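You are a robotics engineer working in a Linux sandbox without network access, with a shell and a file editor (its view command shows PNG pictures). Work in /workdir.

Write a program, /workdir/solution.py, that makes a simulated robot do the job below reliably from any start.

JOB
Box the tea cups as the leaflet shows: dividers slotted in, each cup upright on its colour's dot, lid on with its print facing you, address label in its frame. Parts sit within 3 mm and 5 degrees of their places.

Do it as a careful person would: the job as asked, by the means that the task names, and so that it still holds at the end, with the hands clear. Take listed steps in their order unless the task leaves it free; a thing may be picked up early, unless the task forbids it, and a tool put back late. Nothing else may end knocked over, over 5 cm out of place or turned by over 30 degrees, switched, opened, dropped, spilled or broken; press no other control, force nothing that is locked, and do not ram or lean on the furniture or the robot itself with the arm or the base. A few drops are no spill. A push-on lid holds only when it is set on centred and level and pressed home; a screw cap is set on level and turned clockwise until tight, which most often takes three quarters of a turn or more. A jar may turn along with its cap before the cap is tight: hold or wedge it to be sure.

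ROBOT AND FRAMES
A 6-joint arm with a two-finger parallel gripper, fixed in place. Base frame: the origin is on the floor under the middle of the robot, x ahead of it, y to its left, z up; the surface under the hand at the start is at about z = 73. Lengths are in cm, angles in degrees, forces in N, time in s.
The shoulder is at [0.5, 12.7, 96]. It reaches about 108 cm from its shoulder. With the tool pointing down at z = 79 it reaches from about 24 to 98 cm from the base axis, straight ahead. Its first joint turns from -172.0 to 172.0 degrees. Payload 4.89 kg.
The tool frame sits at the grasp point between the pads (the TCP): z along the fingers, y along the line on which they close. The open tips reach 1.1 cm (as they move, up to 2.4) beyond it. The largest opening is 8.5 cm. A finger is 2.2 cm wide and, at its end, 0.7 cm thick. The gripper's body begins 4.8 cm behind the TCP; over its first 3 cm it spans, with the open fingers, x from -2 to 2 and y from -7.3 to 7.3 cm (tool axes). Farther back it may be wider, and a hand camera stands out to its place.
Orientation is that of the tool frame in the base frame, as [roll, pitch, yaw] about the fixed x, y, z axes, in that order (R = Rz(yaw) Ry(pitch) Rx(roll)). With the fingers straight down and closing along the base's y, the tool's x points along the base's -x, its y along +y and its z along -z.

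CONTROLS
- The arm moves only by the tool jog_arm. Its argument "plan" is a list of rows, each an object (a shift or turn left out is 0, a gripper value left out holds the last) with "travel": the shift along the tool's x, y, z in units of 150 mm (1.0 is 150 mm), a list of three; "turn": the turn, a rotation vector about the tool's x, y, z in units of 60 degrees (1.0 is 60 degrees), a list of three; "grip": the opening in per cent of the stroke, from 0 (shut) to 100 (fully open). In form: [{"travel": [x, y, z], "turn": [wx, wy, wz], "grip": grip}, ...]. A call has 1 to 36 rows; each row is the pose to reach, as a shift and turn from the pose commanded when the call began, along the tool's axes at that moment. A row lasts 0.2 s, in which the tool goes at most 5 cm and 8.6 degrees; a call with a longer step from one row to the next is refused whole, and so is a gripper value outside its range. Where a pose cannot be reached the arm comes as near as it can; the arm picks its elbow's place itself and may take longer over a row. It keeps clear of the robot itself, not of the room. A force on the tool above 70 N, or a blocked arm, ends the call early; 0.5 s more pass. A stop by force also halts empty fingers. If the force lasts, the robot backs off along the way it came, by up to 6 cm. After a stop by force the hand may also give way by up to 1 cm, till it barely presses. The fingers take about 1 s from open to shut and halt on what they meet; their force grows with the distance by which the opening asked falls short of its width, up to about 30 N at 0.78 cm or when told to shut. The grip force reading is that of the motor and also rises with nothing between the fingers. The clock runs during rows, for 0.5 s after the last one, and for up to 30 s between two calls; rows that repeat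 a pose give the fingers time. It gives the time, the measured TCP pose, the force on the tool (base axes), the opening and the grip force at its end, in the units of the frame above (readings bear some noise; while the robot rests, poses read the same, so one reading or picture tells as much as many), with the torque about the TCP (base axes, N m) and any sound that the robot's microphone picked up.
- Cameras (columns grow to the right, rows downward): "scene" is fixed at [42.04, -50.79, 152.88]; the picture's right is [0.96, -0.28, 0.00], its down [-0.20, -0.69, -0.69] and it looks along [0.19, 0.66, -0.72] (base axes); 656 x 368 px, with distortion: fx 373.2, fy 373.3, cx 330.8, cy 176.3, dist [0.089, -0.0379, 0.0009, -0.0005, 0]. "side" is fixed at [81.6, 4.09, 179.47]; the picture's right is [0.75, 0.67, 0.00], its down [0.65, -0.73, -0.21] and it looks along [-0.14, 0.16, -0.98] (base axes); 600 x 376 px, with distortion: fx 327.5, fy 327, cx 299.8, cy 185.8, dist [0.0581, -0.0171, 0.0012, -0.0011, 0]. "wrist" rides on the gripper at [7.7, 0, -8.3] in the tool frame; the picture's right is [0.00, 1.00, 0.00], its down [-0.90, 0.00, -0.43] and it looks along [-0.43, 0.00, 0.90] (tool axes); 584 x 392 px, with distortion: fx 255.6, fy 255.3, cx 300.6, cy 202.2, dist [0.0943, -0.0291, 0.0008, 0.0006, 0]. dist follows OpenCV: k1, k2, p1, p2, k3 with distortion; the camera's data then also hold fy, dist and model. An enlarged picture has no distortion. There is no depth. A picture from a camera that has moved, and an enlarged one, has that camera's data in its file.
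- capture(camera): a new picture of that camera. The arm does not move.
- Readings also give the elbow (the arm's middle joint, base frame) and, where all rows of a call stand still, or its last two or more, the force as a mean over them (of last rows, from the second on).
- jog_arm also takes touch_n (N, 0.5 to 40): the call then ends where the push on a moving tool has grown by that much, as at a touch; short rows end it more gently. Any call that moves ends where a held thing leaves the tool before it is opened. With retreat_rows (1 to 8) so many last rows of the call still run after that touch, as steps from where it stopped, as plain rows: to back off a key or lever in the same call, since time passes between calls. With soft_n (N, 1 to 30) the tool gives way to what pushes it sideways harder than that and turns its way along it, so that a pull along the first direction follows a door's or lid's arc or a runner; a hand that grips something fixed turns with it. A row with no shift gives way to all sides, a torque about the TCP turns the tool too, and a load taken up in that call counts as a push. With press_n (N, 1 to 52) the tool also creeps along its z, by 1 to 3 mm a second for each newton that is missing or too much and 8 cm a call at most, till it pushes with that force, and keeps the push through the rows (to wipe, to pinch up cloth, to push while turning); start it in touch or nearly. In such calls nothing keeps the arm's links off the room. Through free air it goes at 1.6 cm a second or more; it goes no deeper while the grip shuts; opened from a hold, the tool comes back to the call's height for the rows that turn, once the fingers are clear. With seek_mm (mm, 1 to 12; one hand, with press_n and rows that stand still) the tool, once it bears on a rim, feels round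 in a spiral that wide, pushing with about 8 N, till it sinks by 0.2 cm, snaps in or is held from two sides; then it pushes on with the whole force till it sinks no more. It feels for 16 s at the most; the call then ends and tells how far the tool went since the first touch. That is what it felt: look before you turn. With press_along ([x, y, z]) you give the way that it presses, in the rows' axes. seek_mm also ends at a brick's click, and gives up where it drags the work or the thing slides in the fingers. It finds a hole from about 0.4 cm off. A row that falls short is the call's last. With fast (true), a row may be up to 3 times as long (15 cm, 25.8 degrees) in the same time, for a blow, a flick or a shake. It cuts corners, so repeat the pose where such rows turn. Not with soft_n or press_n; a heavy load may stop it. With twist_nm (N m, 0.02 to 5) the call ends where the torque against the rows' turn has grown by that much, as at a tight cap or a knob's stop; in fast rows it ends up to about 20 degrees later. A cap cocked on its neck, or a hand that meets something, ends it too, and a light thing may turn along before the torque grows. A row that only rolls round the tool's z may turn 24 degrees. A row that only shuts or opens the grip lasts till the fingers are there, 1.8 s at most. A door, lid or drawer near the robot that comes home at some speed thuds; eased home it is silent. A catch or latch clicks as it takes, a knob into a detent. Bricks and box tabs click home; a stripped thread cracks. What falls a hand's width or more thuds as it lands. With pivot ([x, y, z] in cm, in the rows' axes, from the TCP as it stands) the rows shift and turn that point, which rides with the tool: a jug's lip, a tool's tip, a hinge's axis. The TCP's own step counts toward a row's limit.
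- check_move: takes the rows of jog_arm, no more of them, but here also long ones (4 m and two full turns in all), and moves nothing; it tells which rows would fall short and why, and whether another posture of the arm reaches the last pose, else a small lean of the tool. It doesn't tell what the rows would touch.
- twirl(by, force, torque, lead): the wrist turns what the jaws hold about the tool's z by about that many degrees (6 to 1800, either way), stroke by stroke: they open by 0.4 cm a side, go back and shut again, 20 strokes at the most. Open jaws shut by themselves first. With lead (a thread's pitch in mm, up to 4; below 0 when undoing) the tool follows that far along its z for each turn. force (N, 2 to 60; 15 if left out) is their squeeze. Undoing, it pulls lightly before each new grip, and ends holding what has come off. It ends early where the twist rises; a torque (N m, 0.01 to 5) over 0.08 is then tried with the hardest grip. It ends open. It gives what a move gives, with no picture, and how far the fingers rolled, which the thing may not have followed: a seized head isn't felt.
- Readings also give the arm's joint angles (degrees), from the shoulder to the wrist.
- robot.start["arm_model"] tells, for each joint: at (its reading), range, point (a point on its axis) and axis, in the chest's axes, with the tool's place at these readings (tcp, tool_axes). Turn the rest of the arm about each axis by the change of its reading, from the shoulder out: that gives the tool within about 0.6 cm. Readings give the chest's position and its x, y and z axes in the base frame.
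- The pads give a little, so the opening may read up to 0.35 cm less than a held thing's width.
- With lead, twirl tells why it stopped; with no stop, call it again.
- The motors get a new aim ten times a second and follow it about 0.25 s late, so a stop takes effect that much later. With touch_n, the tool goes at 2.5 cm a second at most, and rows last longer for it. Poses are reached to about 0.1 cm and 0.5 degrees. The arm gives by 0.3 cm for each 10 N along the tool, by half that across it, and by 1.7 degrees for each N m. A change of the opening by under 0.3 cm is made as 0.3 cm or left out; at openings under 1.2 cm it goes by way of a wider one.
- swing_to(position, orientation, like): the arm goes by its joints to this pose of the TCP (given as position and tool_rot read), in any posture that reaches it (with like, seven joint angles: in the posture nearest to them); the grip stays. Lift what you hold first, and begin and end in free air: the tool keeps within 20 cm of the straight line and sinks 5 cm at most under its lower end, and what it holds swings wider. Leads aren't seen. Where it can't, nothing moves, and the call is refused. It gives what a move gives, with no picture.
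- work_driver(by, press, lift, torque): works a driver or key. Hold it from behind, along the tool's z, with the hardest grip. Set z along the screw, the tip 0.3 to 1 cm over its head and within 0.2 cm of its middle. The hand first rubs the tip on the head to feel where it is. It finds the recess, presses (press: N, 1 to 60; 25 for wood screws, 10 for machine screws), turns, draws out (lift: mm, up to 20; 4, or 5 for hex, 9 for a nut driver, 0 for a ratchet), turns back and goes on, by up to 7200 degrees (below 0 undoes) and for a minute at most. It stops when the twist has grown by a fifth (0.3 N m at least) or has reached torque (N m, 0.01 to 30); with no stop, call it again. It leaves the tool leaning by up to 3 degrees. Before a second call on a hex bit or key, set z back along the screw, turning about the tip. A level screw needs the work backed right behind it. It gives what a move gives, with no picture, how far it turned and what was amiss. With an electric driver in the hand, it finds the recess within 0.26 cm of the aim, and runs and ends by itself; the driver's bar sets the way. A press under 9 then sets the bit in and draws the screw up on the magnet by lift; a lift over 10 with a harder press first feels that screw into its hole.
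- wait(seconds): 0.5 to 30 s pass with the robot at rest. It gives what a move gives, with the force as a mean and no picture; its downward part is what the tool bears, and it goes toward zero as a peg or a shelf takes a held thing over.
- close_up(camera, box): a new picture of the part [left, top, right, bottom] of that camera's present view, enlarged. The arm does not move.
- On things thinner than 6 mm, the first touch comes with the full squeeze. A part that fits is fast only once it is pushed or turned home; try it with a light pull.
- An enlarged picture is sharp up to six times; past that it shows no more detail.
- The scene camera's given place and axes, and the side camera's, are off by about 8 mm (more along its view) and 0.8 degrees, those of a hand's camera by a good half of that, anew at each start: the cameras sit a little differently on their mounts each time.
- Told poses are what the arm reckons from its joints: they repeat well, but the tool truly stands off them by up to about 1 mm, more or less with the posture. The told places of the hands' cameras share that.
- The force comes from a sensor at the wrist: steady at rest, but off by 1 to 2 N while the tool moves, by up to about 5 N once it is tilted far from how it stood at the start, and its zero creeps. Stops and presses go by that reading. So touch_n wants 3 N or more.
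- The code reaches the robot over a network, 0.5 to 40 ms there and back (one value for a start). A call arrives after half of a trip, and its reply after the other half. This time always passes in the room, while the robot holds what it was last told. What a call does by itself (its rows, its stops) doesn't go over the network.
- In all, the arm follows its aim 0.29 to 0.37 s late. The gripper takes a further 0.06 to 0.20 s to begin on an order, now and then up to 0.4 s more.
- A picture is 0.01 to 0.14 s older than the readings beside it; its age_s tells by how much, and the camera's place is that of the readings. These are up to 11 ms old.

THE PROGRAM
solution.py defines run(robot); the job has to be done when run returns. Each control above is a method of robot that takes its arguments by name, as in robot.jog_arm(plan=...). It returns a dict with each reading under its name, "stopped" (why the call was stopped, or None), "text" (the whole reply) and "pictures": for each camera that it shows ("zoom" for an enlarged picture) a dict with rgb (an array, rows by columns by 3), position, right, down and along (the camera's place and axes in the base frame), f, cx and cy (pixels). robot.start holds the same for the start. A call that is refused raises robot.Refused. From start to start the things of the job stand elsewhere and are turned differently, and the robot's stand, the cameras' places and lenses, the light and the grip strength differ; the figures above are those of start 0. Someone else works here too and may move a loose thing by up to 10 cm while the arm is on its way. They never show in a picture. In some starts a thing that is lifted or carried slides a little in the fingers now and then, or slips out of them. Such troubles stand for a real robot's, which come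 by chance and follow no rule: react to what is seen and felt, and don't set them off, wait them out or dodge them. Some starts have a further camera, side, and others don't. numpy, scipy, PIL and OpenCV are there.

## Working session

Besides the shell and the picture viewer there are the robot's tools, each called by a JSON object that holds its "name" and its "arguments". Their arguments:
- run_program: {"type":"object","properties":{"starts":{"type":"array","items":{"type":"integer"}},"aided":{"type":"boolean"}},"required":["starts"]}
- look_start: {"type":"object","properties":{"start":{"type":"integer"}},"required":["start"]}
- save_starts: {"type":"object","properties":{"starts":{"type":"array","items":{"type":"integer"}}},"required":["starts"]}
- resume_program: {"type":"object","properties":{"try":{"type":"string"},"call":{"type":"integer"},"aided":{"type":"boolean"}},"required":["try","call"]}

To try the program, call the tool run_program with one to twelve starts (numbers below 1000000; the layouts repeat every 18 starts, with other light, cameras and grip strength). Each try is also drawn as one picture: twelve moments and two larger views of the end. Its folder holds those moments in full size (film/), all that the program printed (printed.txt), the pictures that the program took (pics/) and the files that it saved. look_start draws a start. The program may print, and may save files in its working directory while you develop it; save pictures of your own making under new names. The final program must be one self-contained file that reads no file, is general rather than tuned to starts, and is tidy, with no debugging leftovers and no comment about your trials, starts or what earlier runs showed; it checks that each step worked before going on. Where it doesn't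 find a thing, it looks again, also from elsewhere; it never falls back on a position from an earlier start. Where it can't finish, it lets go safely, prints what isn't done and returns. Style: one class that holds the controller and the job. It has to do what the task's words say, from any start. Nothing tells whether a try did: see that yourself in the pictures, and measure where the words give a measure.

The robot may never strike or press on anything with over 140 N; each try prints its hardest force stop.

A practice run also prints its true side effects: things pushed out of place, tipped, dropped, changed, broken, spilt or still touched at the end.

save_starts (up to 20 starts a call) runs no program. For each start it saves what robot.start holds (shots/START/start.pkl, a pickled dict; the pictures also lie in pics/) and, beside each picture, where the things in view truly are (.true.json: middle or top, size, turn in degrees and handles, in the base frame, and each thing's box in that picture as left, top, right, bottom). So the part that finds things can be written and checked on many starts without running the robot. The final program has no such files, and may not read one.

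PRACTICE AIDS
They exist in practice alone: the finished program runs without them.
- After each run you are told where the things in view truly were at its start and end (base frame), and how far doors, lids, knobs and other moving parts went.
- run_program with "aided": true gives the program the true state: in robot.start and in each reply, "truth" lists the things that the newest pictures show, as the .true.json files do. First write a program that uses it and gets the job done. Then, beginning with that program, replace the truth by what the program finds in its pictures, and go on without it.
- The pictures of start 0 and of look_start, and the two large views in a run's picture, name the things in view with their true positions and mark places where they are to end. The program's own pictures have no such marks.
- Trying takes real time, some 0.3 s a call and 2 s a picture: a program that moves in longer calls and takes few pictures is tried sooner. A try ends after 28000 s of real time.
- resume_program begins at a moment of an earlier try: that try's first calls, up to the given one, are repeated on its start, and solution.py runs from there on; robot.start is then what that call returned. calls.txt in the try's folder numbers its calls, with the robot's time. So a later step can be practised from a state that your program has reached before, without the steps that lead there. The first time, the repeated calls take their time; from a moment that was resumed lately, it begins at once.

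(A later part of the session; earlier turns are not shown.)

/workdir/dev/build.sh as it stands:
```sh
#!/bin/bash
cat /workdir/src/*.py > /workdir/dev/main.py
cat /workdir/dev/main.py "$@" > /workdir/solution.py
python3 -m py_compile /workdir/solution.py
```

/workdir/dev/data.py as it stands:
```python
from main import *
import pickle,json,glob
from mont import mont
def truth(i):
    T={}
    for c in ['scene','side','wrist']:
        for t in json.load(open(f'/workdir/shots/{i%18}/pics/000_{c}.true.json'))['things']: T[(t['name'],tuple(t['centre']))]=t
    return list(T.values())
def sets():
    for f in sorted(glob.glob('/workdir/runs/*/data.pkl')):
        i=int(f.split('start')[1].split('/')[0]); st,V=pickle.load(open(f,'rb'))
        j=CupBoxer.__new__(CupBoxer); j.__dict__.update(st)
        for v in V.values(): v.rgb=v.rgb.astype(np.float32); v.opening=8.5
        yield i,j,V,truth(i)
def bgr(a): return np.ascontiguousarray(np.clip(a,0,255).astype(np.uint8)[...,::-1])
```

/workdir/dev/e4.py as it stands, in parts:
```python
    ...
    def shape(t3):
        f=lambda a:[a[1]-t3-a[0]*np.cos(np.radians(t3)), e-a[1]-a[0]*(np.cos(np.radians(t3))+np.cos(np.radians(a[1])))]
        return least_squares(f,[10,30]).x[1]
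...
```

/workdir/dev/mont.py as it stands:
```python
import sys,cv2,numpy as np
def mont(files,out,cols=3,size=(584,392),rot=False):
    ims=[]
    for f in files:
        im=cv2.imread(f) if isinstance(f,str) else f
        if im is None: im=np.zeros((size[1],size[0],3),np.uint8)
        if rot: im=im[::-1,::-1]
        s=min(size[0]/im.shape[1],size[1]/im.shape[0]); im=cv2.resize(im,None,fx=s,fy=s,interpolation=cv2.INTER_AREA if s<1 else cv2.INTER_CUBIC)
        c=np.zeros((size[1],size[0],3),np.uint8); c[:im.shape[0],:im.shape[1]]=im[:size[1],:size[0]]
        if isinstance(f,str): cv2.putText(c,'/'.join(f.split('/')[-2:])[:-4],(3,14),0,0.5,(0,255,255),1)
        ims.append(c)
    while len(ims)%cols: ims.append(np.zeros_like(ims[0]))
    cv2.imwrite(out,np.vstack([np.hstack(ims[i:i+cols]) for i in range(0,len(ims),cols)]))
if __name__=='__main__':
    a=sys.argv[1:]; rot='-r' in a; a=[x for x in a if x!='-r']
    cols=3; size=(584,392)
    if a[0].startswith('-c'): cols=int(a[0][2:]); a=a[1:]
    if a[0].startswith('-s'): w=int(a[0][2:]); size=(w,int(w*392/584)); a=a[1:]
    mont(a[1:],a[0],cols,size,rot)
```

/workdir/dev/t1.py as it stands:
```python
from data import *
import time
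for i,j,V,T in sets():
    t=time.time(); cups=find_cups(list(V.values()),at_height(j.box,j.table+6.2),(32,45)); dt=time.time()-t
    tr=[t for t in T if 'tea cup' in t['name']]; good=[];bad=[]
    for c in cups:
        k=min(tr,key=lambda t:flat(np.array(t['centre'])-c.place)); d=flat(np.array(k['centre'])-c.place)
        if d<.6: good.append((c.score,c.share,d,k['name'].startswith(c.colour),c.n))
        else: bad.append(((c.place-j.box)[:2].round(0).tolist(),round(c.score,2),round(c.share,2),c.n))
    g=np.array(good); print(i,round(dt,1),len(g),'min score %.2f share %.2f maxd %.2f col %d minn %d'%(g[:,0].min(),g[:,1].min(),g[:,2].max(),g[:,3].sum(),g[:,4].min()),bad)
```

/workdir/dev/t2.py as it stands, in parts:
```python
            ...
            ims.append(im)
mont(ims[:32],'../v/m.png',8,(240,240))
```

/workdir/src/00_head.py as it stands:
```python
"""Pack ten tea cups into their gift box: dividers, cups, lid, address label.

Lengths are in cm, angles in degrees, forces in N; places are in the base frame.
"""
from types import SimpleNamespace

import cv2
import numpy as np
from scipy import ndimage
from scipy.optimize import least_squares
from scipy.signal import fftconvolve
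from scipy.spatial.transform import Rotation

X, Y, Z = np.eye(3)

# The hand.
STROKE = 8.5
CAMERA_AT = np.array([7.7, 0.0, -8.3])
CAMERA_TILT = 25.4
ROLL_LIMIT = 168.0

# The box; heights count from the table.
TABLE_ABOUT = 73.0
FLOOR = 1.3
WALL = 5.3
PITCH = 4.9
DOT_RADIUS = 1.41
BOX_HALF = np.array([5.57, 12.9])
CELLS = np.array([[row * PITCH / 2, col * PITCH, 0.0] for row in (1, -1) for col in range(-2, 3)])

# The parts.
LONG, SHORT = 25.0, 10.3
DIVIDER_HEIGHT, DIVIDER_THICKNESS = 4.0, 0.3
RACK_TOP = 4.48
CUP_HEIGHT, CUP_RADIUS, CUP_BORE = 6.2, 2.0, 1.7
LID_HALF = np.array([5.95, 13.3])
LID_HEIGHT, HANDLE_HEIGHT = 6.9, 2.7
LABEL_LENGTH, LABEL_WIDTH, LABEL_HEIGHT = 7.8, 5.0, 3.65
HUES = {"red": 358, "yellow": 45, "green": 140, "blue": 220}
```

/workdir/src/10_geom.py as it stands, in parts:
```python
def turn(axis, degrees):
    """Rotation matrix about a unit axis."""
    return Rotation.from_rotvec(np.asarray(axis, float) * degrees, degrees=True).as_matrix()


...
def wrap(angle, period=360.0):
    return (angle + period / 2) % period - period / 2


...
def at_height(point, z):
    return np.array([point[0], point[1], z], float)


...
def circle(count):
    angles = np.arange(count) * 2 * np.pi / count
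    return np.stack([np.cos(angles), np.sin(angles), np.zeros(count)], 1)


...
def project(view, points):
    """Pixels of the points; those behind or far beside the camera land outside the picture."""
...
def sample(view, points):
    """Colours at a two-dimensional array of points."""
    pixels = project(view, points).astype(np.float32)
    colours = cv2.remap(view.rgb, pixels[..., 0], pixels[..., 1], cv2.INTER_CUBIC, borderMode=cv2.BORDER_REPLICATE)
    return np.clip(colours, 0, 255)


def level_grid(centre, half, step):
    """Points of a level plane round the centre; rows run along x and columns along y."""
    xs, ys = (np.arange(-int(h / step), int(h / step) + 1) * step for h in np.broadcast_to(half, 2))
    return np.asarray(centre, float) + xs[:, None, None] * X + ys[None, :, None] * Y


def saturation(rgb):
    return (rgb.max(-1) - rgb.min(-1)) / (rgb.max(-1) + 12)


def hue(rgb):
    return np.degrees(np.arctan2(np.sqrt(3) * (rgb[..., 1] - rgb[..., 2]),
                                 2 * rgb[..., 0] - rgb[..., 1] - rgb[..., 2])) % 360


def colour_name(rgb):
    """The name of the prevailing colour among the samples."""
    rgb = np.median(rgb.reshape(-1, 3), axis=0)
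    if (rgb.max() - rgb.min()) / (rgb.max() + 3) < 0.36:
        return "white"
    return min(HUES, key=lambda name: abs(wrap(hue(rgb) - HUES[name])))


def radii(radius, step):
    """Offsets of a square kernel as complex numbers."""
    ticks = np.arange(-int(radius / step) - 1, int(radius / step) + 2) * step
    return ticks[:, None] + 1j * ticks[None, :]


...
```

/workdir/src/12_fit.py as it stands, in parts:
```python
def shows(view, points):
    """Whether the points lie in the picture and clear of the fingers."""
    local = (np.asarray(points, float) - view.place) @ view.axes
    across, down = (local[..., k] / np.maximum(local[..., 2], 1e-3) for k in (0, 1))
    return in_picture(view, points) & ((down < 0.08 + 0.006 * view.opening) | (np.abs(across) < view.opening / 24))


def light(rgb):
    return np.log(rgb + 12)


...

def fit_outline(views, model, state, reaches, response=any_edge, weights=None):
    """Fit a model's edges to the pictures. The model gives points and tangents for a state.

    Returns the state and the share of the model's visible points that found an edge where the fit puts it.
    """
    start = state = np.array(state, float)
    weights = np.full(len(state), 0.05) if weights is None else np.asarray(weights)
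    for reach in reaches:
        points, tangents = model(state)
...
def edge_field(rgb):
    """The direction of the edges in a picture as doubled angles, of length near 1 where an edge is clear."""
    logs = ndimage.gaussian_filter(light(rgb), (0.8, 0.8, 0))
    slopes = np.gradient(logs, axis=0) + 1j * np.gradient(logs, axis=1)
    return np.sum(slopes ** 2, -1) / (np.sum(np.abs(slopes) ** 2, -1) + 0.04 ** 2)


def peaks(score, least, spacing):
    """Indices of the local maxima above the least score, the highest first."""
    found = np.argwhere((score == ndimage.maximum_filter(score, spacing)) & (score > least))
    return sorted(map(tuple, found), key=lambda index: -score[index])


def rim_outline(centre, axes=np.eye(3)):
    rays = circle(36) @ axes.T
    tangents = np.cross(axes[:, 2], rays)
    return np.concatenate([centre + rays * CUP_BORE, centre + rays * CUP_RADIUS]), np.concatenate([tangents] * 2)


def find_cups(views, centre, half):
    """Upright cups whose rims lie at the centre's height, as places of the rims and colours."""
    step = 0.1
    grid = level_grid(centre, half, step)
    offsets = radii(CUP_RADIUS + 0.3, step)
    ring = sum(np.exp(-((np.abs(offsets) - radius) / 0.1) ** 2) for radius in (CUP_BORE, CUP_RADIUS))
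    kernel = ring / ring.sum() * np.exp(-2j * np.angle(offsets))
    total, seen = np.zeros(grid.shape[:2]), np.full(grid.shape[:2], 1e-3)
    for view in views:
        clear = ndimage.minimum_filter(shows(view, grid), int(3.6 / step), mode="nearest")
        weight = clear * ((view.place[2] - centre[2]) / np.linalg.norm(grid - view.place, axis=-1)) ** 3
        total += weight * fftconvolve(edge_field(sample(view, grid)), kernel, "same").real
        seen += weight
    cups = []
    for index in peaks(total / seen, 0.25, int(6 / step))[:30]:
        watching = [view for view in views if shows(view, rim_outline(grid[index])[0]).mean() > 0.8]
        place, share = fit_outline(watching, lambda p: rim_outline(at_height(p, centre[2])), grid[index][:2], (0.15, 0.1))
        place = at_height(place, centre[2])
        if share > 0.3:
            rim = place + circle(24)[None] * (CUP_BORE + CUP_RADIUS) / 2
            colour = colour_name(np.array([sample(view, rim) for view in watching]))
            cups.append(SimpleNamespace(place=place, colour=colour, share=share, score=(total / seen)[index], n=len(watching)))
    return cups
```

View /workdir/v/m.png

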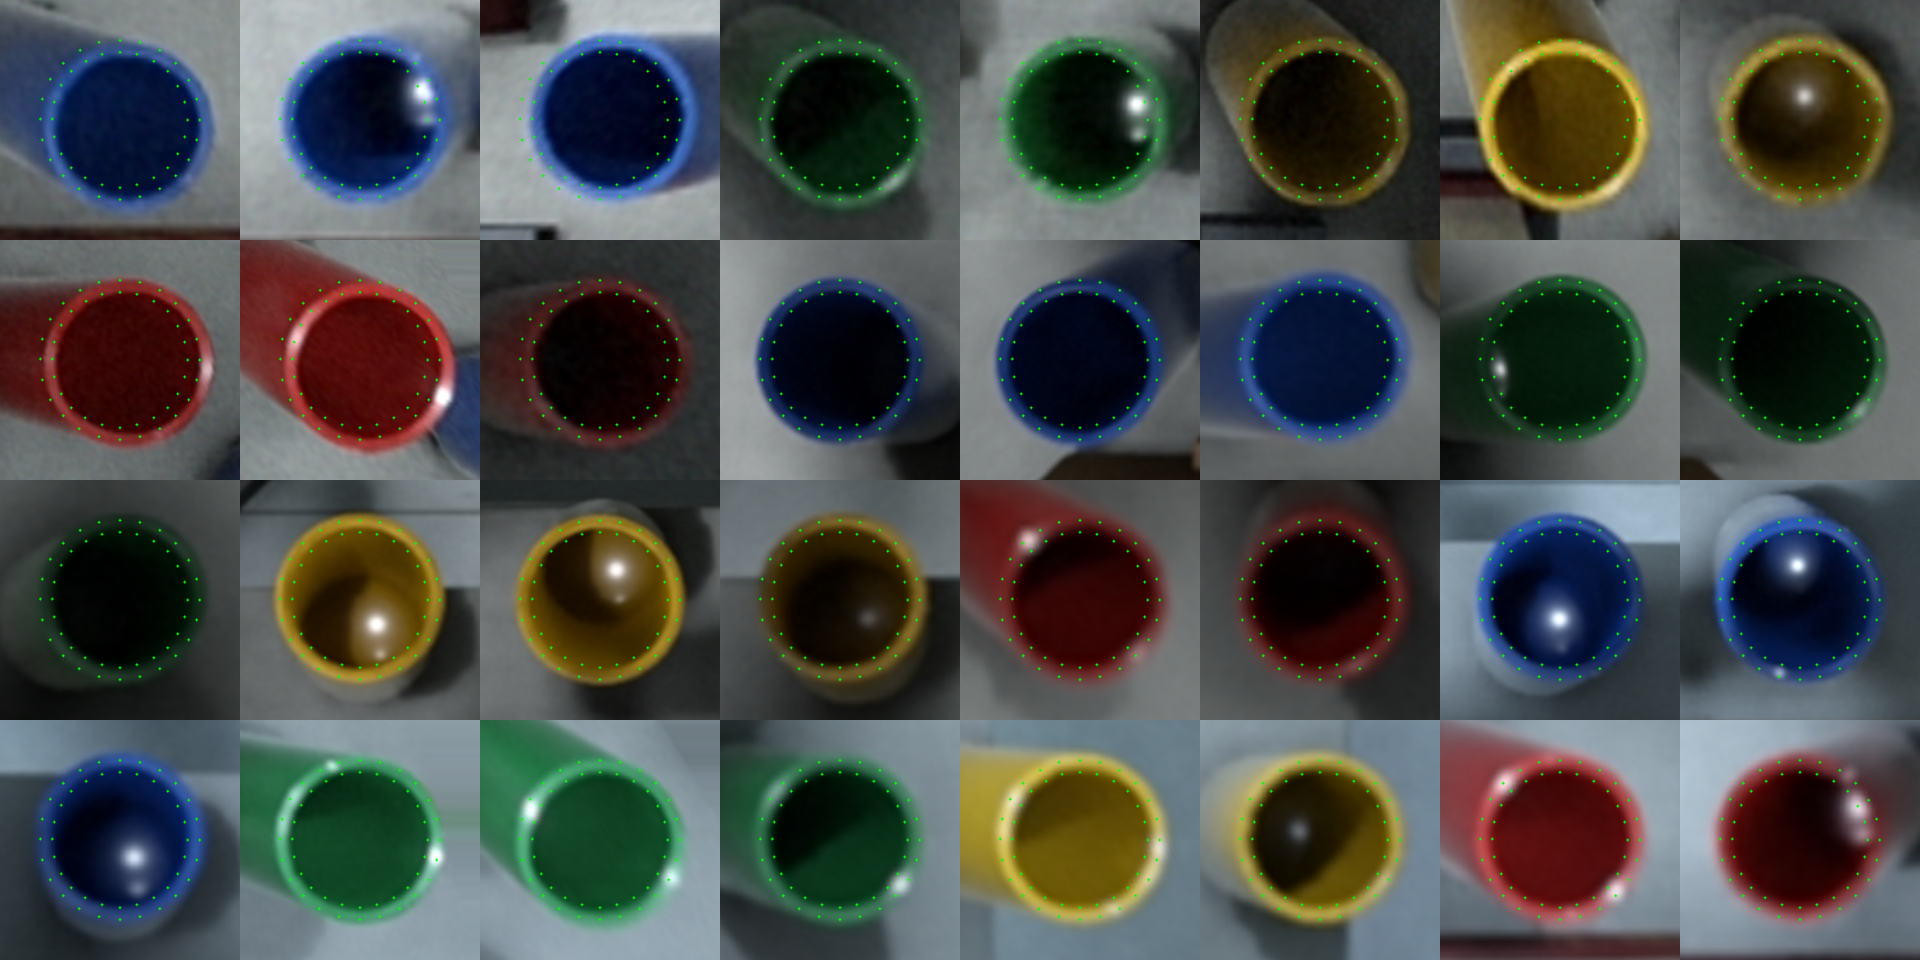

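```bash
cd /workdir && python3 - <<'EOF'
p='/workdir/src/12_fit.py'; s=open(p).read()
s=s.replace('''def fit_outline(views''','''def rising_edge(rgb, step):
    """How fast it grows brighter along each row of samples."""
    return ndimage.gaussian_filter1d(light(rgb.max(-1)), 0.7 / step, 1, order=1, mode="nearest") / step


def fit_outline(views''',1)
a=s.index('def rim_outline'); b=s.index('def find_cups')
s=s[:a]+'''def bore_outline(centre, axes=np.eye(3)):
    rays = circle(48) @ axes.T
    return centre + rays * CUP_BORE, np.cross(axes[:, 2], rays)


'''+s[b:]
s=s.replace('rim_outline','bore_outline').replace("grid[index][:2], (0.15, 0.1))","grid[index][:2], (0.25, 0.12), rising_edge)").replace('0.25, int(6 / step))[:30]','0.5, int(6 / step))')
open(p,'w').write(s)
p='/workdir/src/00_head.py'; s=open(p).read()
s=s.replace('6.2, 2.0, 1.7','6.2, 2.1, 1.75').replace('7.8, 5.0, 3.65','7.4, 5.0, 3.65')
open(p,'w').write(s)
EOF
dev/build.sh; cd dev; python3 t1.py; cat > t3.py <<'EOF'
from data import *
ims=[]
def tan(rgb):
    s=saturation(rgb); h=hue(rgb)
    return np.clip((s-0.12)/0.12,0,1)*np.clip((22-np.abs(h-33))/8,0,1)
for i,j,V,T in sets():
    if i not in (0,5,13,8): continue
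    g=level_grid(at_height(j.box,j.table+4.48)+[-5,-12,0],(20,36),0.1)
    tot=0;seen=1e-3;mn=np.ones(g.shape[:2]); ef=0
    for v in V.values():
        m=shows(v,g); w=m*((v.place[2]-g[0,0,2])/np.linalg.norm(g-v.place,axis=-1))**3
        rgb=sample(v,g); tot=tot+w[...,None]*rgb; seen=seen+w; t=tan(rgb); mn=np.where(m,np.minimum(mn,t),mn); ef=ef+w*edge_field(rgb)
    ims+=[bgr(tot/seen[...,None]),bgr(np.repeat(mn[...,None]*255,3,2)),bgr(np.repeat(np.abs(ef/seen)[...,None]*255,3,2))]
mont(ims,'../v/m.png',3,(660,370))
EOF
python3 t3.py
```

```text
0 1.8 10 min score 0.83 share 0.48 maxd 0.25 col 10 minn 2 []
10 1.9 10 min score 0.81 share 0.56 maxd 0.30 col 10 minn 2 []
5 1.8 10 min score 0.74 share 0.61 maxd 0.13 col 9 minn 2 []
12 1.8 10 min score 0.76 share 0.47 maxd 0.18 col 10 minn 2 []
13 1.9 10 min score 0.81 share 0.64 maxd 0.09 col 10 minn 2 []
15 1.9 10 min score 0.81 share 0.67 maxd 0.26 col 10 minn 2 []
17 1.8 10 min score 0.80 share 0.61 maxd 0.18 col 10 minn 2 []
2 1.8 10 min score 0.84 share 0.77 maxd 0.08 col 10 minn 2 []
4 1.8 10 min score 0.84 share 0.74 maxd 0.19 col 10 minn 2 []
8 2.0 10 min score 0.82 share 0.57 maxd 0.24 col 10 minn 2 []
```

View /workdir/v/m.png

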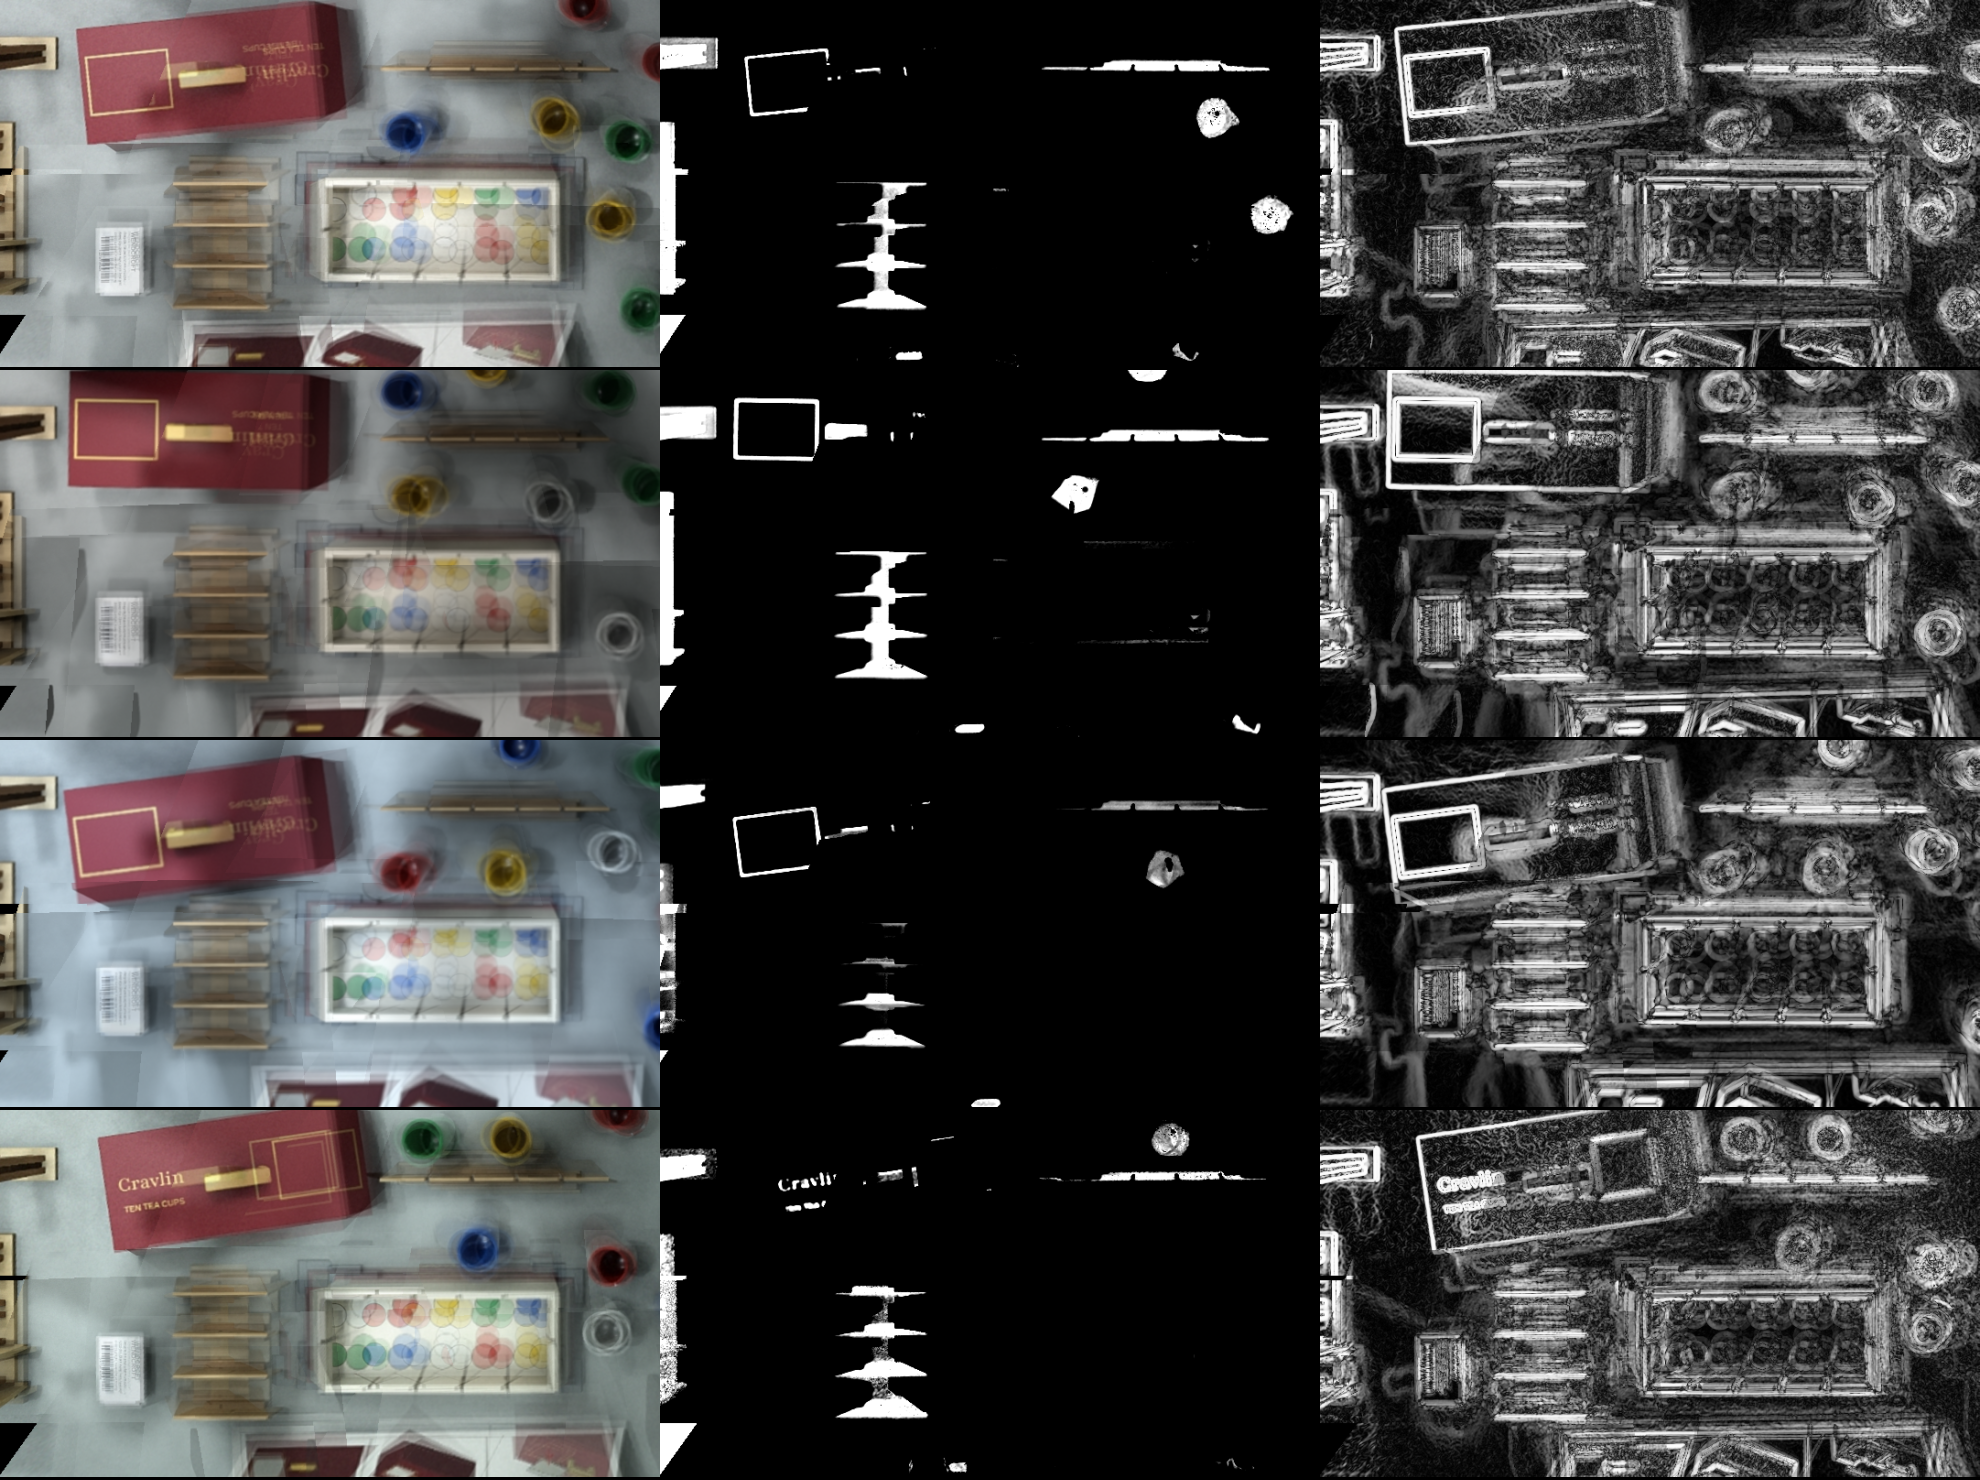

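```bash
cd /workdir/dev; cat > t4.py <<'EOF'
from data import *
ims=[]
def leaf(p):
    up=turn(Z,p[2])@turn(Y,-p[3])@X; al=turn(Z,p[2])@Y; o=np.array([p[0],p[1],p[6]])
    t=np.linspace(0.02,.98,30)[:,None]; w,h=p[4]/2,p[5]
    P=[o+al*w*(2*t-1),o+up*h+al*w*(2*t-1),o+al*w+up*h*t,o-al*w+up*h*t]; Tn=[al,al,up,up]
    return np.concatenate(P),np.concatenate([np.tile(x,(30,1)) for x in Tn])
for i,j,V,T in sets():
    g=np.median(np.concatenate([(v.rgb/(v.rgb.mean(-1,keepdims=True)+1))[::4,::4].reshape(-1,3) for v in V.values()]),0); print(i,g.round(3))
    if i==0:
        p=[84.3,4.5,2,55,42.8,31,j.table+.2]
        for k in range(2): p,sh=fit_outline([V[n] for n in ('leaf','s1','s2','s3','short','long2')],leaf,p,(1.2,.8,.4,.2))
        print(p.round(2),sh,j.table)
        for n in ('leaf','s1','s3','short'):
            im=bgr(V[n].rgb)
            for q in project(V[n],leaf(p)[0]): cv2.circle(im,tuple(int(x) for x in q.round()),1,(0,255,0),-1)
            ims.append(im)
    if i in (10,5): ims+= [bgr(V['leaf'].rgb)]
mont(ims,'../v/m.png',3)
EOF
python3 t4.py
```

```text
0 [0.961 1.007 1.005]
[84.29  4.59  1.81 60.4  42.14 30.75 73.96] 0.6367521367521367 72.94361252905914
10 [0.976 1.027 0.955]
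5 [0.969 1.002 0.994]
12 [0.956 1.019 0.996]
13 [0.896 1.006 1.075]
15 [0.958 1.033 0.977]
17 [0.895 0.998 1.075]
2 [0.923 1.03  1.017]
4 [0.964 1.004 0.996]
8 [0.939 1.029 1.004]
```

View /workdir/v/m.png

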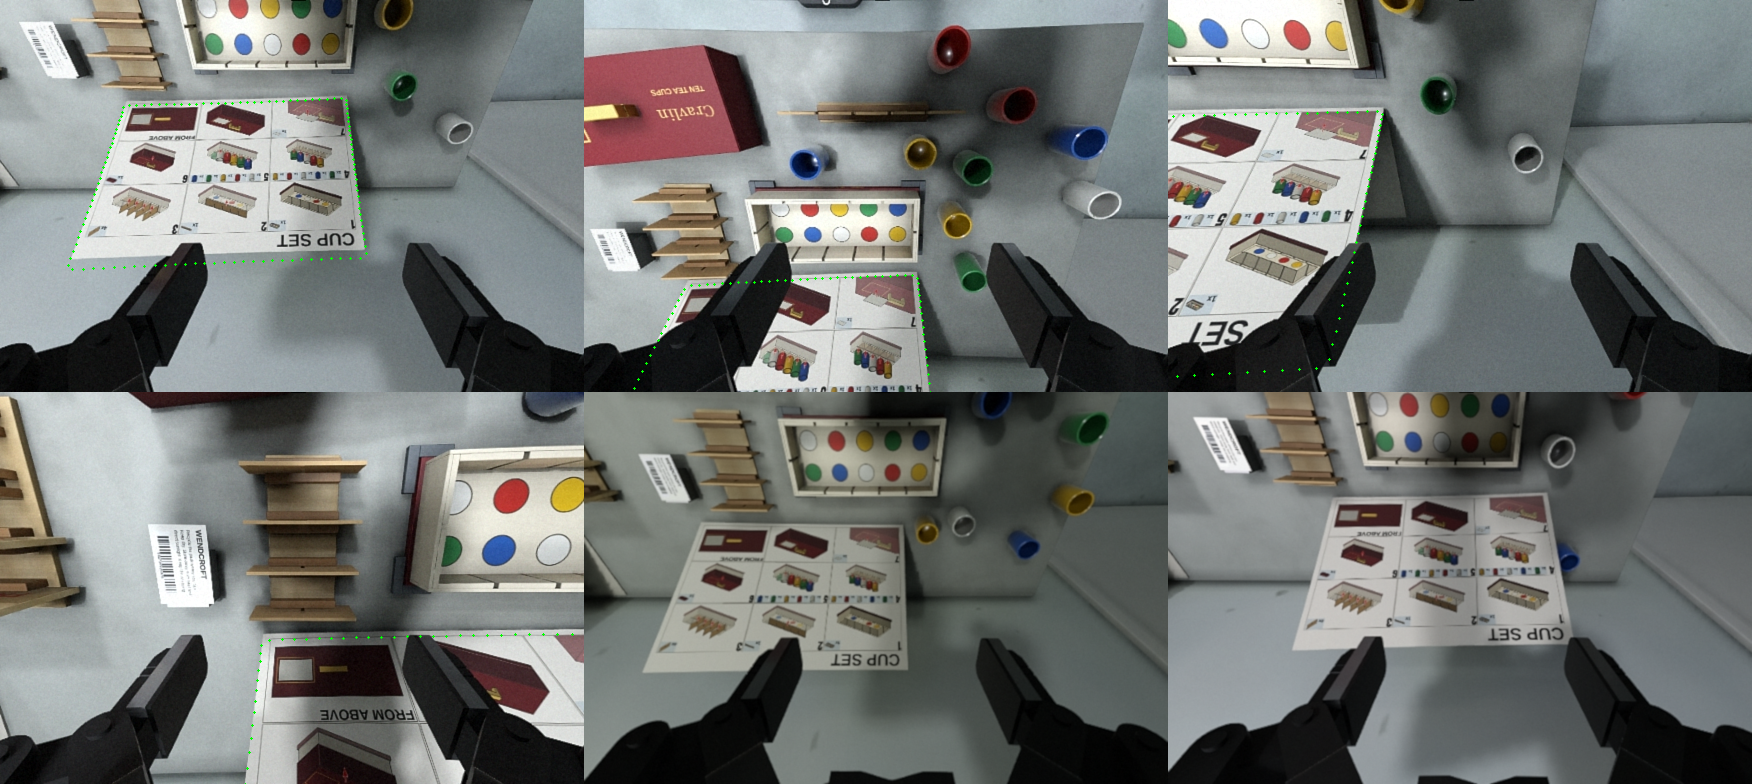

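```bash
cd /workdir && python3 - <<'EOF'
p='/workdir/src/12_fit.py'; s=open(p).read()
a=s.index('def find_cups'); 
s=s[:a]+'''def blend(views, grid, feature, margin=0.0):
    """A feature of the pictures on a level grid, averaged over the views with most weight on the steepest."""
    total, seen = 0.0, 1e-3
    size = 2 * int(margin / (grid[1, 0, 0] - grid[0, 0, 0])) + 1
    for view in views:
        weight = ndimage.minimum_filter(shows(view, grid), size, mode="nearest") * (
            (view.place[2] - grid[0, 0, 2]) / np.linalg.norm(grid - view.place, axis=-1)) ** 3
        total, seen = total + weight * feature(sample(view, grid)), seen + weight
    return total / seen


def match(grid, radius, yaws, *layers):
    """Slide a turning template over the grid. A layer is a feature map and its weights at (along, across).

    Returns the best score at each place and the yaw that gave it.
    """
    offsets = radii(radius, grid[1, 0, 0] - grid[0, 0, 0])
    best, best_yaw = np.full(grid.shape[:2], -np.inf), np.zeros(grid.shape[:2])
    for yaw in yaws:
        local = offsets * np.exp(-1j * np.radians(yaw))
        score = sum(cv2.filter2D(feature.astype(np.float32), -1, weights(local.real, local.imag).astype(np.float32),
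                                 borderType=cv2.BORDER_CONSTANT) for feature, weights in layers)
        best_yaw[score > best] = yaw
        best = np.maximum(best, score)
    return best, best_yaw


def mean_over(mask):
    return mask / np.sum(mask)


def outside(along, across, half):
    """The distance beyond a rectangle's outline; below 0 within it."""
    return np.maximum(np.abs(along) - half[0], np.abs(across) - half[1])


def tinted(rgb, middle, spread, least):
    """From 0 to 1, how surely a colour has about that hue and at least that saturation."""
    return (np.clip((saturation(rgb) - least) / 0.1, 0, 1)
            * np.clip((spread - np.abs(wrap(hue(rgb) - middle))) / 8, 0, 1))


def card_brown(rgb):
    return tinted(rgb, 32, 24, 0.15)


def gold(rgb):
    return tinted(rgb, 40, 28, 0.2)


def maroon(rgb):
    return tinted(rgb, 350, 24, 0.2)


def thin_lines(rgb):
    """From 0 to 1, how clearly a thin bright line of the dividers' colour runs through each sample."""
    logs = light(rgb[..., 0])
    xx, xy, yy = (ndimage.gaussian_filter(logs, 1.3, order=order) for order in ((2, 0), (1, 1), (0, 2)))
    return np.clip((np.hypot(xx - yy, 2 * xy) - xx - yy) / 0.08, 0, 1) * card_brown(rgb)


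def find_dividers(views, centre, half, length, yaws=range(0, 180, 2)):
    """Standing dividers of this length whose top edges lie at the centre's height, the clearest first."""
    grid = level_grid(centre, half, 0.12)

    def weights(along, across):
        strip, past = np.exp(-(across / 0.16) ** 2), np.abs(along) - length / 2
        return mean_over(strip * (past < 0)) - 0.5 * mean_over(strip * (past > 0.2) * (past < 1.5))

    score, yaw = match(grid, length / 2 + 1.5, yaws, (blend(views, grid, thin_lines), weights))
    return [SimpleNamespace(place=grid[index], yaw=yaw[index], length=length, score=score[index])
            for index in peaks(score, 0.3, int(6 / 0.12))]


def find_lid(views, centre, half):
    """The lid whose top lies at the centre's height; its yaw points from the handle to the frame."""
    grid = level_grid(centre, half, 0.25)

    def top(along, across):
        beyond = outside(along, across, LID_HALF)
        return mean_over(beyond < 0) - 0.5 * mean_over((beyond > 0.2) * (beyond < 1.5))

    def frame(along, across):
        beyond = np.abs(outside(along - FRAME_AT, across, FRAME_HALF))
        return mean_over(beyond < 0.25) - mean_over((beyond > 0.5) * (beyond < 1.0))

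    golden = blend(views, grid, gold)
    score, yaw = match(grid, 17, range(0, 360, 3), (np.maximum(blend(views, grid, maroon), golden), top), (golden, frame))
    index = np.unravel_index(np.argmax(score), score.shape)
    return SimpleNamespace(place=grid[index], yaw=yaw[index], score=score[index])


def find_label(views, centre, half):
    """The label lying at the centre's height; its yaw is the way its text reads."""
    grid = level_grid(centre, half, 0.15)

    def paper(rgb):
        logs = light(rgb.min(-1))
        sheet = ndimage.grey_closing(logs, 7)
        return np.clip((logs - ndimage.minimum_filter(sheet, 9)) / 0.25, 0, 1) * (saturation(rgb) < 0.2)

    def ink(rgb):
        logs = light(rgb.max(-1))
        return np.clip((ndimage.grey_closing(logs, 7) - logs) / 0.4, 0, 1)

    def margin(along, across):
        beyond = outside(along, across, LABEL_HALF)
        return mean_over((beyond < -0.08) * (beyond > -0.4)) - mean_over((beyond > 0.1) * (beyond < 0.45))

    def barcode(along, across):
        return mean_over(outside(along, across + 1.4, (2.5, 0.45)) < 0) - mean_over(np.abs(outside(along, across, LABEL_HALF)) < 0.3)

    score, yaw = match(grid, 5.2, range(0, 360, 4), (blend(views, grid, paper), margin), (blend(views, grid, ink), barcode))
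    index = np.unravel_index(np.argmax(score), score.shape)
    return SimpleNamespace(place=grid[index], yaw=yaw[index], score=score[index])


def find_leaflet(views, centre, half):
    """The middle of the leaflet's lower edge, which lies at the centre's height, and the way it leans back."""
    grid = level_grid(centre, half, 0.25)

    def brighter(rgb):
        return np.clip(ndimage.gaussian_filter(light(rgb.min(-1)), 1, order=(1, 0)) / 0.06, -1, 1)

    def foot(along, across):
        strip, past = np.exp(-(along / 0.3) ** 2), np.abs(across) - LEAFLET_WIDTH / 2
        return mean_over(strip * (past < 0)) - 0.3 * mean_over(strip * (past > 0.3) * (past < 3))

    score, yaw = match(grid, LEAFLET_WIDTH / 2 + 3, np.arange(-20, 20.1, 1), (blend(views, grid, brighter), foot))
    index = np.unravel_index(np.argmax(score), score.shape)
    return SimpleNamespace(place=grid[index], yaw=yaw[index], score=score[index])


def find_cups(views, centre, half):
    """Upright cups whose rims lie at the centre's height, the clearest first."""
    grid = level_grid(centre, half, 0.1)
    offsets = radii(CUP_RADIUS + 0.3, 0.1)
    ring = sum(np.exp(-((np.abs(offsets) - radius) / 0.1) ** 2) for radius in (CUP_BORE, CUP_RADIUS))
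    kernel = mean_over(ring) * np.exp(-2j * np.angle(offsets))
    score = blend(views, grid, lambda rgb: fftconvolve(edge_field(rgb), kernel, "same").real, 1.8)
    cups = []
    for index in peaks(score, 0.55, 60):
        watching = [view for view in views if shows(view, bore_outline(grid[index])[0]).mean() > 0.8]
        place, share = fit_outline(watching, lambda p: bore_outline(at_height(p, centre[2])), grid[index][:2],
                                   (0.25, 0.12), rising_edge)
        place = at_height(place, centre[2])
        if share > 0.3:
            inside = place + circle(24)[None] * np.array([1.3, 1.6, 1.9])[:, None, None]
            colour = colour_name(np.array([sample(view, inside) for view in watching]))
            cups.append(SimpleNamespace(place=place, colour=colour, share=share, score=score[index], n=len(watching)))
    return cups


'''
open(p,'w').write(s)
p='/workdir/src/00_head.py'; s=open(p).read()
s=s.replace('LID_HALF = np.array([5.95, 13.3])','LID_HALF = np.array([13.25, 5.93])\nFRAME_AT, FRAME_HALF = 8.42, np.array([4.1, 2.9])')
s=s.replace('LABEL_LENGTH, LABEL_WIDTH, LABEL_HEIGHT = 7.4, 5.0, 3.65','LABEL_HALF, LABEL_HEIGHT = np.array([3.7, 2.5]), 3.65\nLEAFLET_WIDTH = 42.8')
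open(p,'w').write(s)
p='/workdir/dev/data.py'; s=open(p).read()
s=s.replace("        yield i","        g=np.median(np.concatenate([(v.rgb/(v.rgb.mean(-1,keepdims=True)+1))[::4,::4].reshape(-1,3) for v in V.values()]),0)\n        for v in V.values(): v.rgb=(v.rgb/g).astype(np.float32)\n        yield i")
open(p,'w').write(s)
EOF
dev/build.sh; cd dev; python3 t1.py; cat > t5.py <<'EOF'
from data import *
import time
f=lambda d,B:'(%.1f %.1f y%.0f s%.2f)'%(*(d.place-B)[:2],d.yaw,d.score)
for i,j,V,T in sets():
    W=list(V.values()); B=at_height(j.box,j.table); t=time.time()
    a=find_dividers(W,B+[-5,0,RACK_TOP],(25,42),LONG); b=find_dividers(W,B+[-5,0,RACK_TOP],(25,42),SHORT); t1=time.time()
    lid=find_lid(W,B+[-5,0,LID_HEIGHT],(32,50)); t2=time.time(); lab=find_label(W,B+[-5,0,LABEL_HEIGHT],(25,44)); t3=time.time(); lf=find_leaflet(W,B+[15,0,0.5],(12,50))
    tl=[t for t in T if 'lid' in t['name']][0]
    print(i,'long',*[f(d,B) for d in a[:3]],'\n  short',*[f(d,B) for d in b[:7]],'\n  lid',f(lid,B),(tl['centre']-B)[:2].round(1),tl['yaw'],'label',f(lab,B),'leaf',f(lf,B),np.diff([t,t1,t2,t3,time.time()]).round(1))
EOF
python3 t5.py
```

```text
0 1.9 10 min score 0.83 share 0.48 maxd 0.25 col 10 minn 2 []
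10 1.9 10 min score 0.81 share 0.55 maxd 0.30 col 10 minn 2 []
5 2.0 10 min score 0.74 share 0.61 maxd 0.13 col 10 minn 2 []
12 2.1 10 min score 0.76 share 0.47 maxd 0.18 col 10 minn 2 []
13 2.0 10 min score 0.81 share 0.64 maxd 0.07 col 10 minn 2 []
15 1.8 10 min score 0.81 share 0.67 maxd 0.26 col 10 minn 2 []
17 1.9 10 min score 0.80 share 0.60 maxd 0.18 col 10 minn 2 []
2 1.9 10 min score 0.84 share 0.76 maxd 0.08 col 10 minn 2 []
4 2.0 10 min score 0.84 share 0.74 maxd 0.19 col 10 minn 2 []
8 2.0 10 min score 0.82 share 0.58 maxd 0.24 col 10 minn 2 []
0 long (-17.5 6.1 y90 s0.78) (4.0 -17.5 y90 s0.37) (4.0 -21.8 y90 s0.37) 
  short (4.0 -24.0 y90 s0.81) (8.6 -23.9 y90 s0.77) (-5.0 -24.0 y90 s0.74) (-19.2 -34.4 y96 s0.71) (-0.4 -23.9 y90 s0.70) (-12.9 -33.7 y96 s0.69) (-17.6 13.2 y88 s0.65) 
  lid (-17.2 -25.0 y276 s1.42) [-17.3 -25.1] -84.0 label (3.5 -35.2 y0 s1.08) leaf (11.2 -8.2 y2 s0.83) [5.4 1.7 3.1 0.3]
10 long (-17.5 6.0 y90 s0.81) (-0.4 -18.4 y90 s0.39) (-0.4 -18.2 y90 s0.39) 
  short (4.0 -24.0 y90 s0.88) (8.6 -24.0 y90 s0.85) (-0.4 -24.0 y90 s0.80) (-5.0 -23.9 y90 s0.77) (-20.6 -34.4 y88 s0.76) (-14.4 -34.8 y88 s0.72) (-17.6 13.2 y88 s0.66) 
  lid (-17.2 -25.2 y267 s1.69) [-17.4 -25.3] -93.0 label (3.5 -35.2 y0 s1.13) leaf (12.5 -13.2 y0 s0.90) [4.4 1.7 2.8 0.2]
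5 long (-17.5 5.9 y90 s0.80) (4.0 -17.4 y90 s0.40) (4.0 -20.6 y90 s0.40) 
  short (4.0 -24.0 y90 s0.89) (-5.0 -24.0 y90 s0.85) (-21.7 -35.6 y90 s0.81) (-21.7 -35.5 y90 s0.81) (-21.7 -35.4 y90 s0.81) (-21.7 -35.3 y90 s0.81) (-21.7 -35.2 y90 s0.81) 
  lid (-18.8 -26.2 y270 s1.79) [-18.6 -26.4] -91.0 label (3.5 -35.1 y0 s1.15) leaf (11.8 -10.5 y1 s0.80) [4.  1.5 2.5 0.2]
12 long (-17.5 5.9 y90 s0.79) (-13.6 -20.6 y88 s0.37) (-0.4 -18.2 y90 s0.35) 
  short (4.0 -24.0 y90 s0.77) (8.6 -23.9 y90 s0.75) (-18.7 -30.6 y86 s0.73) (-0.4 -24.0 y90 s0.71) (-5.0 -23.9 y90 s0.71) (-17.5 13.2 y92 s0.63) (-17.5 -1.4 y92 s0.58) 
  lid (-15.5 -21.8 y267 s1.62) [-15.4 -21.8] -94.0 label (3.7 -35.1 y0 s1.11) leaf (11.2 -0.2 y0 s0.74) [4.2 1.6 2.5 0.2]
13 long (-17.5 5.9 y90 s0.78) (4.0 -21.7 y90 s0.38) (4.0 -21.6 y90 s0.38) 
  short (4.0 -24.0 y90 s0.89) (-5.0 -23.9 y90 s0.82) (8.4 -24.0 y90 s0.81) (-0.4 -23.9 y90 s0.80) (-17.0 -35.8 y98 s0.76) (-10.8 -34.9 y98 s0.75) (-17.6 13.2 y88 s0.65) 
  lid (-15.8 -26.2 y279 s1.46) [-15.5 -26.1] -82.0 label (3.5 -35.1 y0 s1.03) leaf (12.5 0.5 y1 s0.79) [3.9 1.7 2.8 0.2]
15 long (-17.5 6.0 y90 s0.79) (4.0 -17.6 y90 s0.37) (4.0 -17.5 y90 s0.37) 
  short (4.0 -24.0 y90 s0.86) (-5.0 -23.9 y90 s0.79) (8.6 -24.0 y90 s0.77) (-0.4 -24.0 y90 s0.75) (-14.7 -33.1 y84 s0.72) (-21.0 -32.6 y84 s0.72) (-17.6 13.2 y88 s0.65) 
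  lid (-17.2 -23.8 y264 s1.61) [-17.4 -23.8] -95.0 label (3.5 -35.1 y0 s1.14) leaf (12.5 -1.2 y0 s0.75) [3.9 1.6 2.6 0.3]
17 long (-17.5 6.0 y90 s0.75) (4.0 -21.8 y90 s0.36) (4.0 -21.7 y90 s0.36) 
  short (4.0 -24.0 y90 s0.84) (8.4 -24.0 y90 s0.81) (-5.0 -23.9 y90 s0.74) (-0.4 -23.9 y90 s0.71) (-22.5 -32.5 y84 s0.68) (-16.3 -33.2 y84 s0.63) (-17.6 13.2 y88 s0.60) 
  lid (-18.8 -23.8 y264 s1.31) [-18.7 -23.8] -96.0 label (3.5 -35.1 y0 s1.05) leaf (12.5 -7.2 y0 s0.77) [4.1 1.6 2.6 0.3]
2 long (-17.5 5.9 y90 s0.80) (-0.4 -21.2 y90 s0.40) (-0.4 -21.1 y90 s0.40) 
  short (8.6 -23.9 y90 s0.88) (4.1 -24.0 y90 s0.87) (-0.4 -23.9 y90 s0.84) (-5.0 -24.0 y90 s0.80) (-19.2 -37.4 y84 s0.75) (-12.8 -37.1 y84 s0.72) (-17.5 13.2 y92 s0.63) 
  lid (-15.5 -28.5 y264 s1.53) [-15.4 -28.4] -97.0 label (3.7 -35.1 y0 s1.21) leaf (11.8 -11.8 y-1 s0.79) [4.4 1.7 2.8 0.3]
4 long (-17.5 6.0 y90 s0.80) (-0.4 -18.0 y90 s0.37) (-0.4 -17.9 y90 s0.37) 
  short (4.0 -24.0 y90 s0.80) (8.6 -23.9 y90 s0.76) (-0.4 -24.0 y90 s0.76) (-5.0 -23.9 y90 s0.72) (-17.6 13.2 y88 s0.62) (-17.5 -1.0 y92 s0.59) (-17.5 4.2 y92 s0.57) 
  lid (-16.5 -29.0 y105 s1.57) [-16.8 -29. ] 105.0 label (3.5 -35.1 y0 s1.22) leaf (10.8 -5.5 y0 s0.73) [4.4 1.6 2.6 0.2]
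8 long (-17.5 5.9 y90 s0.75) (-0.4 -21.1 y90 s0.36) (-0.4 -21.0 y90 s0.36) 
  short (4.0 -24.0 y90 s0.76) (-5.0 -24.1 y90 s0.76) (8.6 -23.9 y90 s0.76) (-0.4 -23.9 y90 s0.74) (-17.5 13.2 y92 s0.61) (-17.5 7.8 y88 s0.56) (-17.5 -1.4 y92 s0.55) 
  lid (-18.0 -22.5 y99 s1.47) [-18.  -22.5] 98.0 label (3.7 -35.1 y0 s1.15) leaf (11.8 -2.2 y1 s0.73) [4.2 1.9 2.7 0.2]
```

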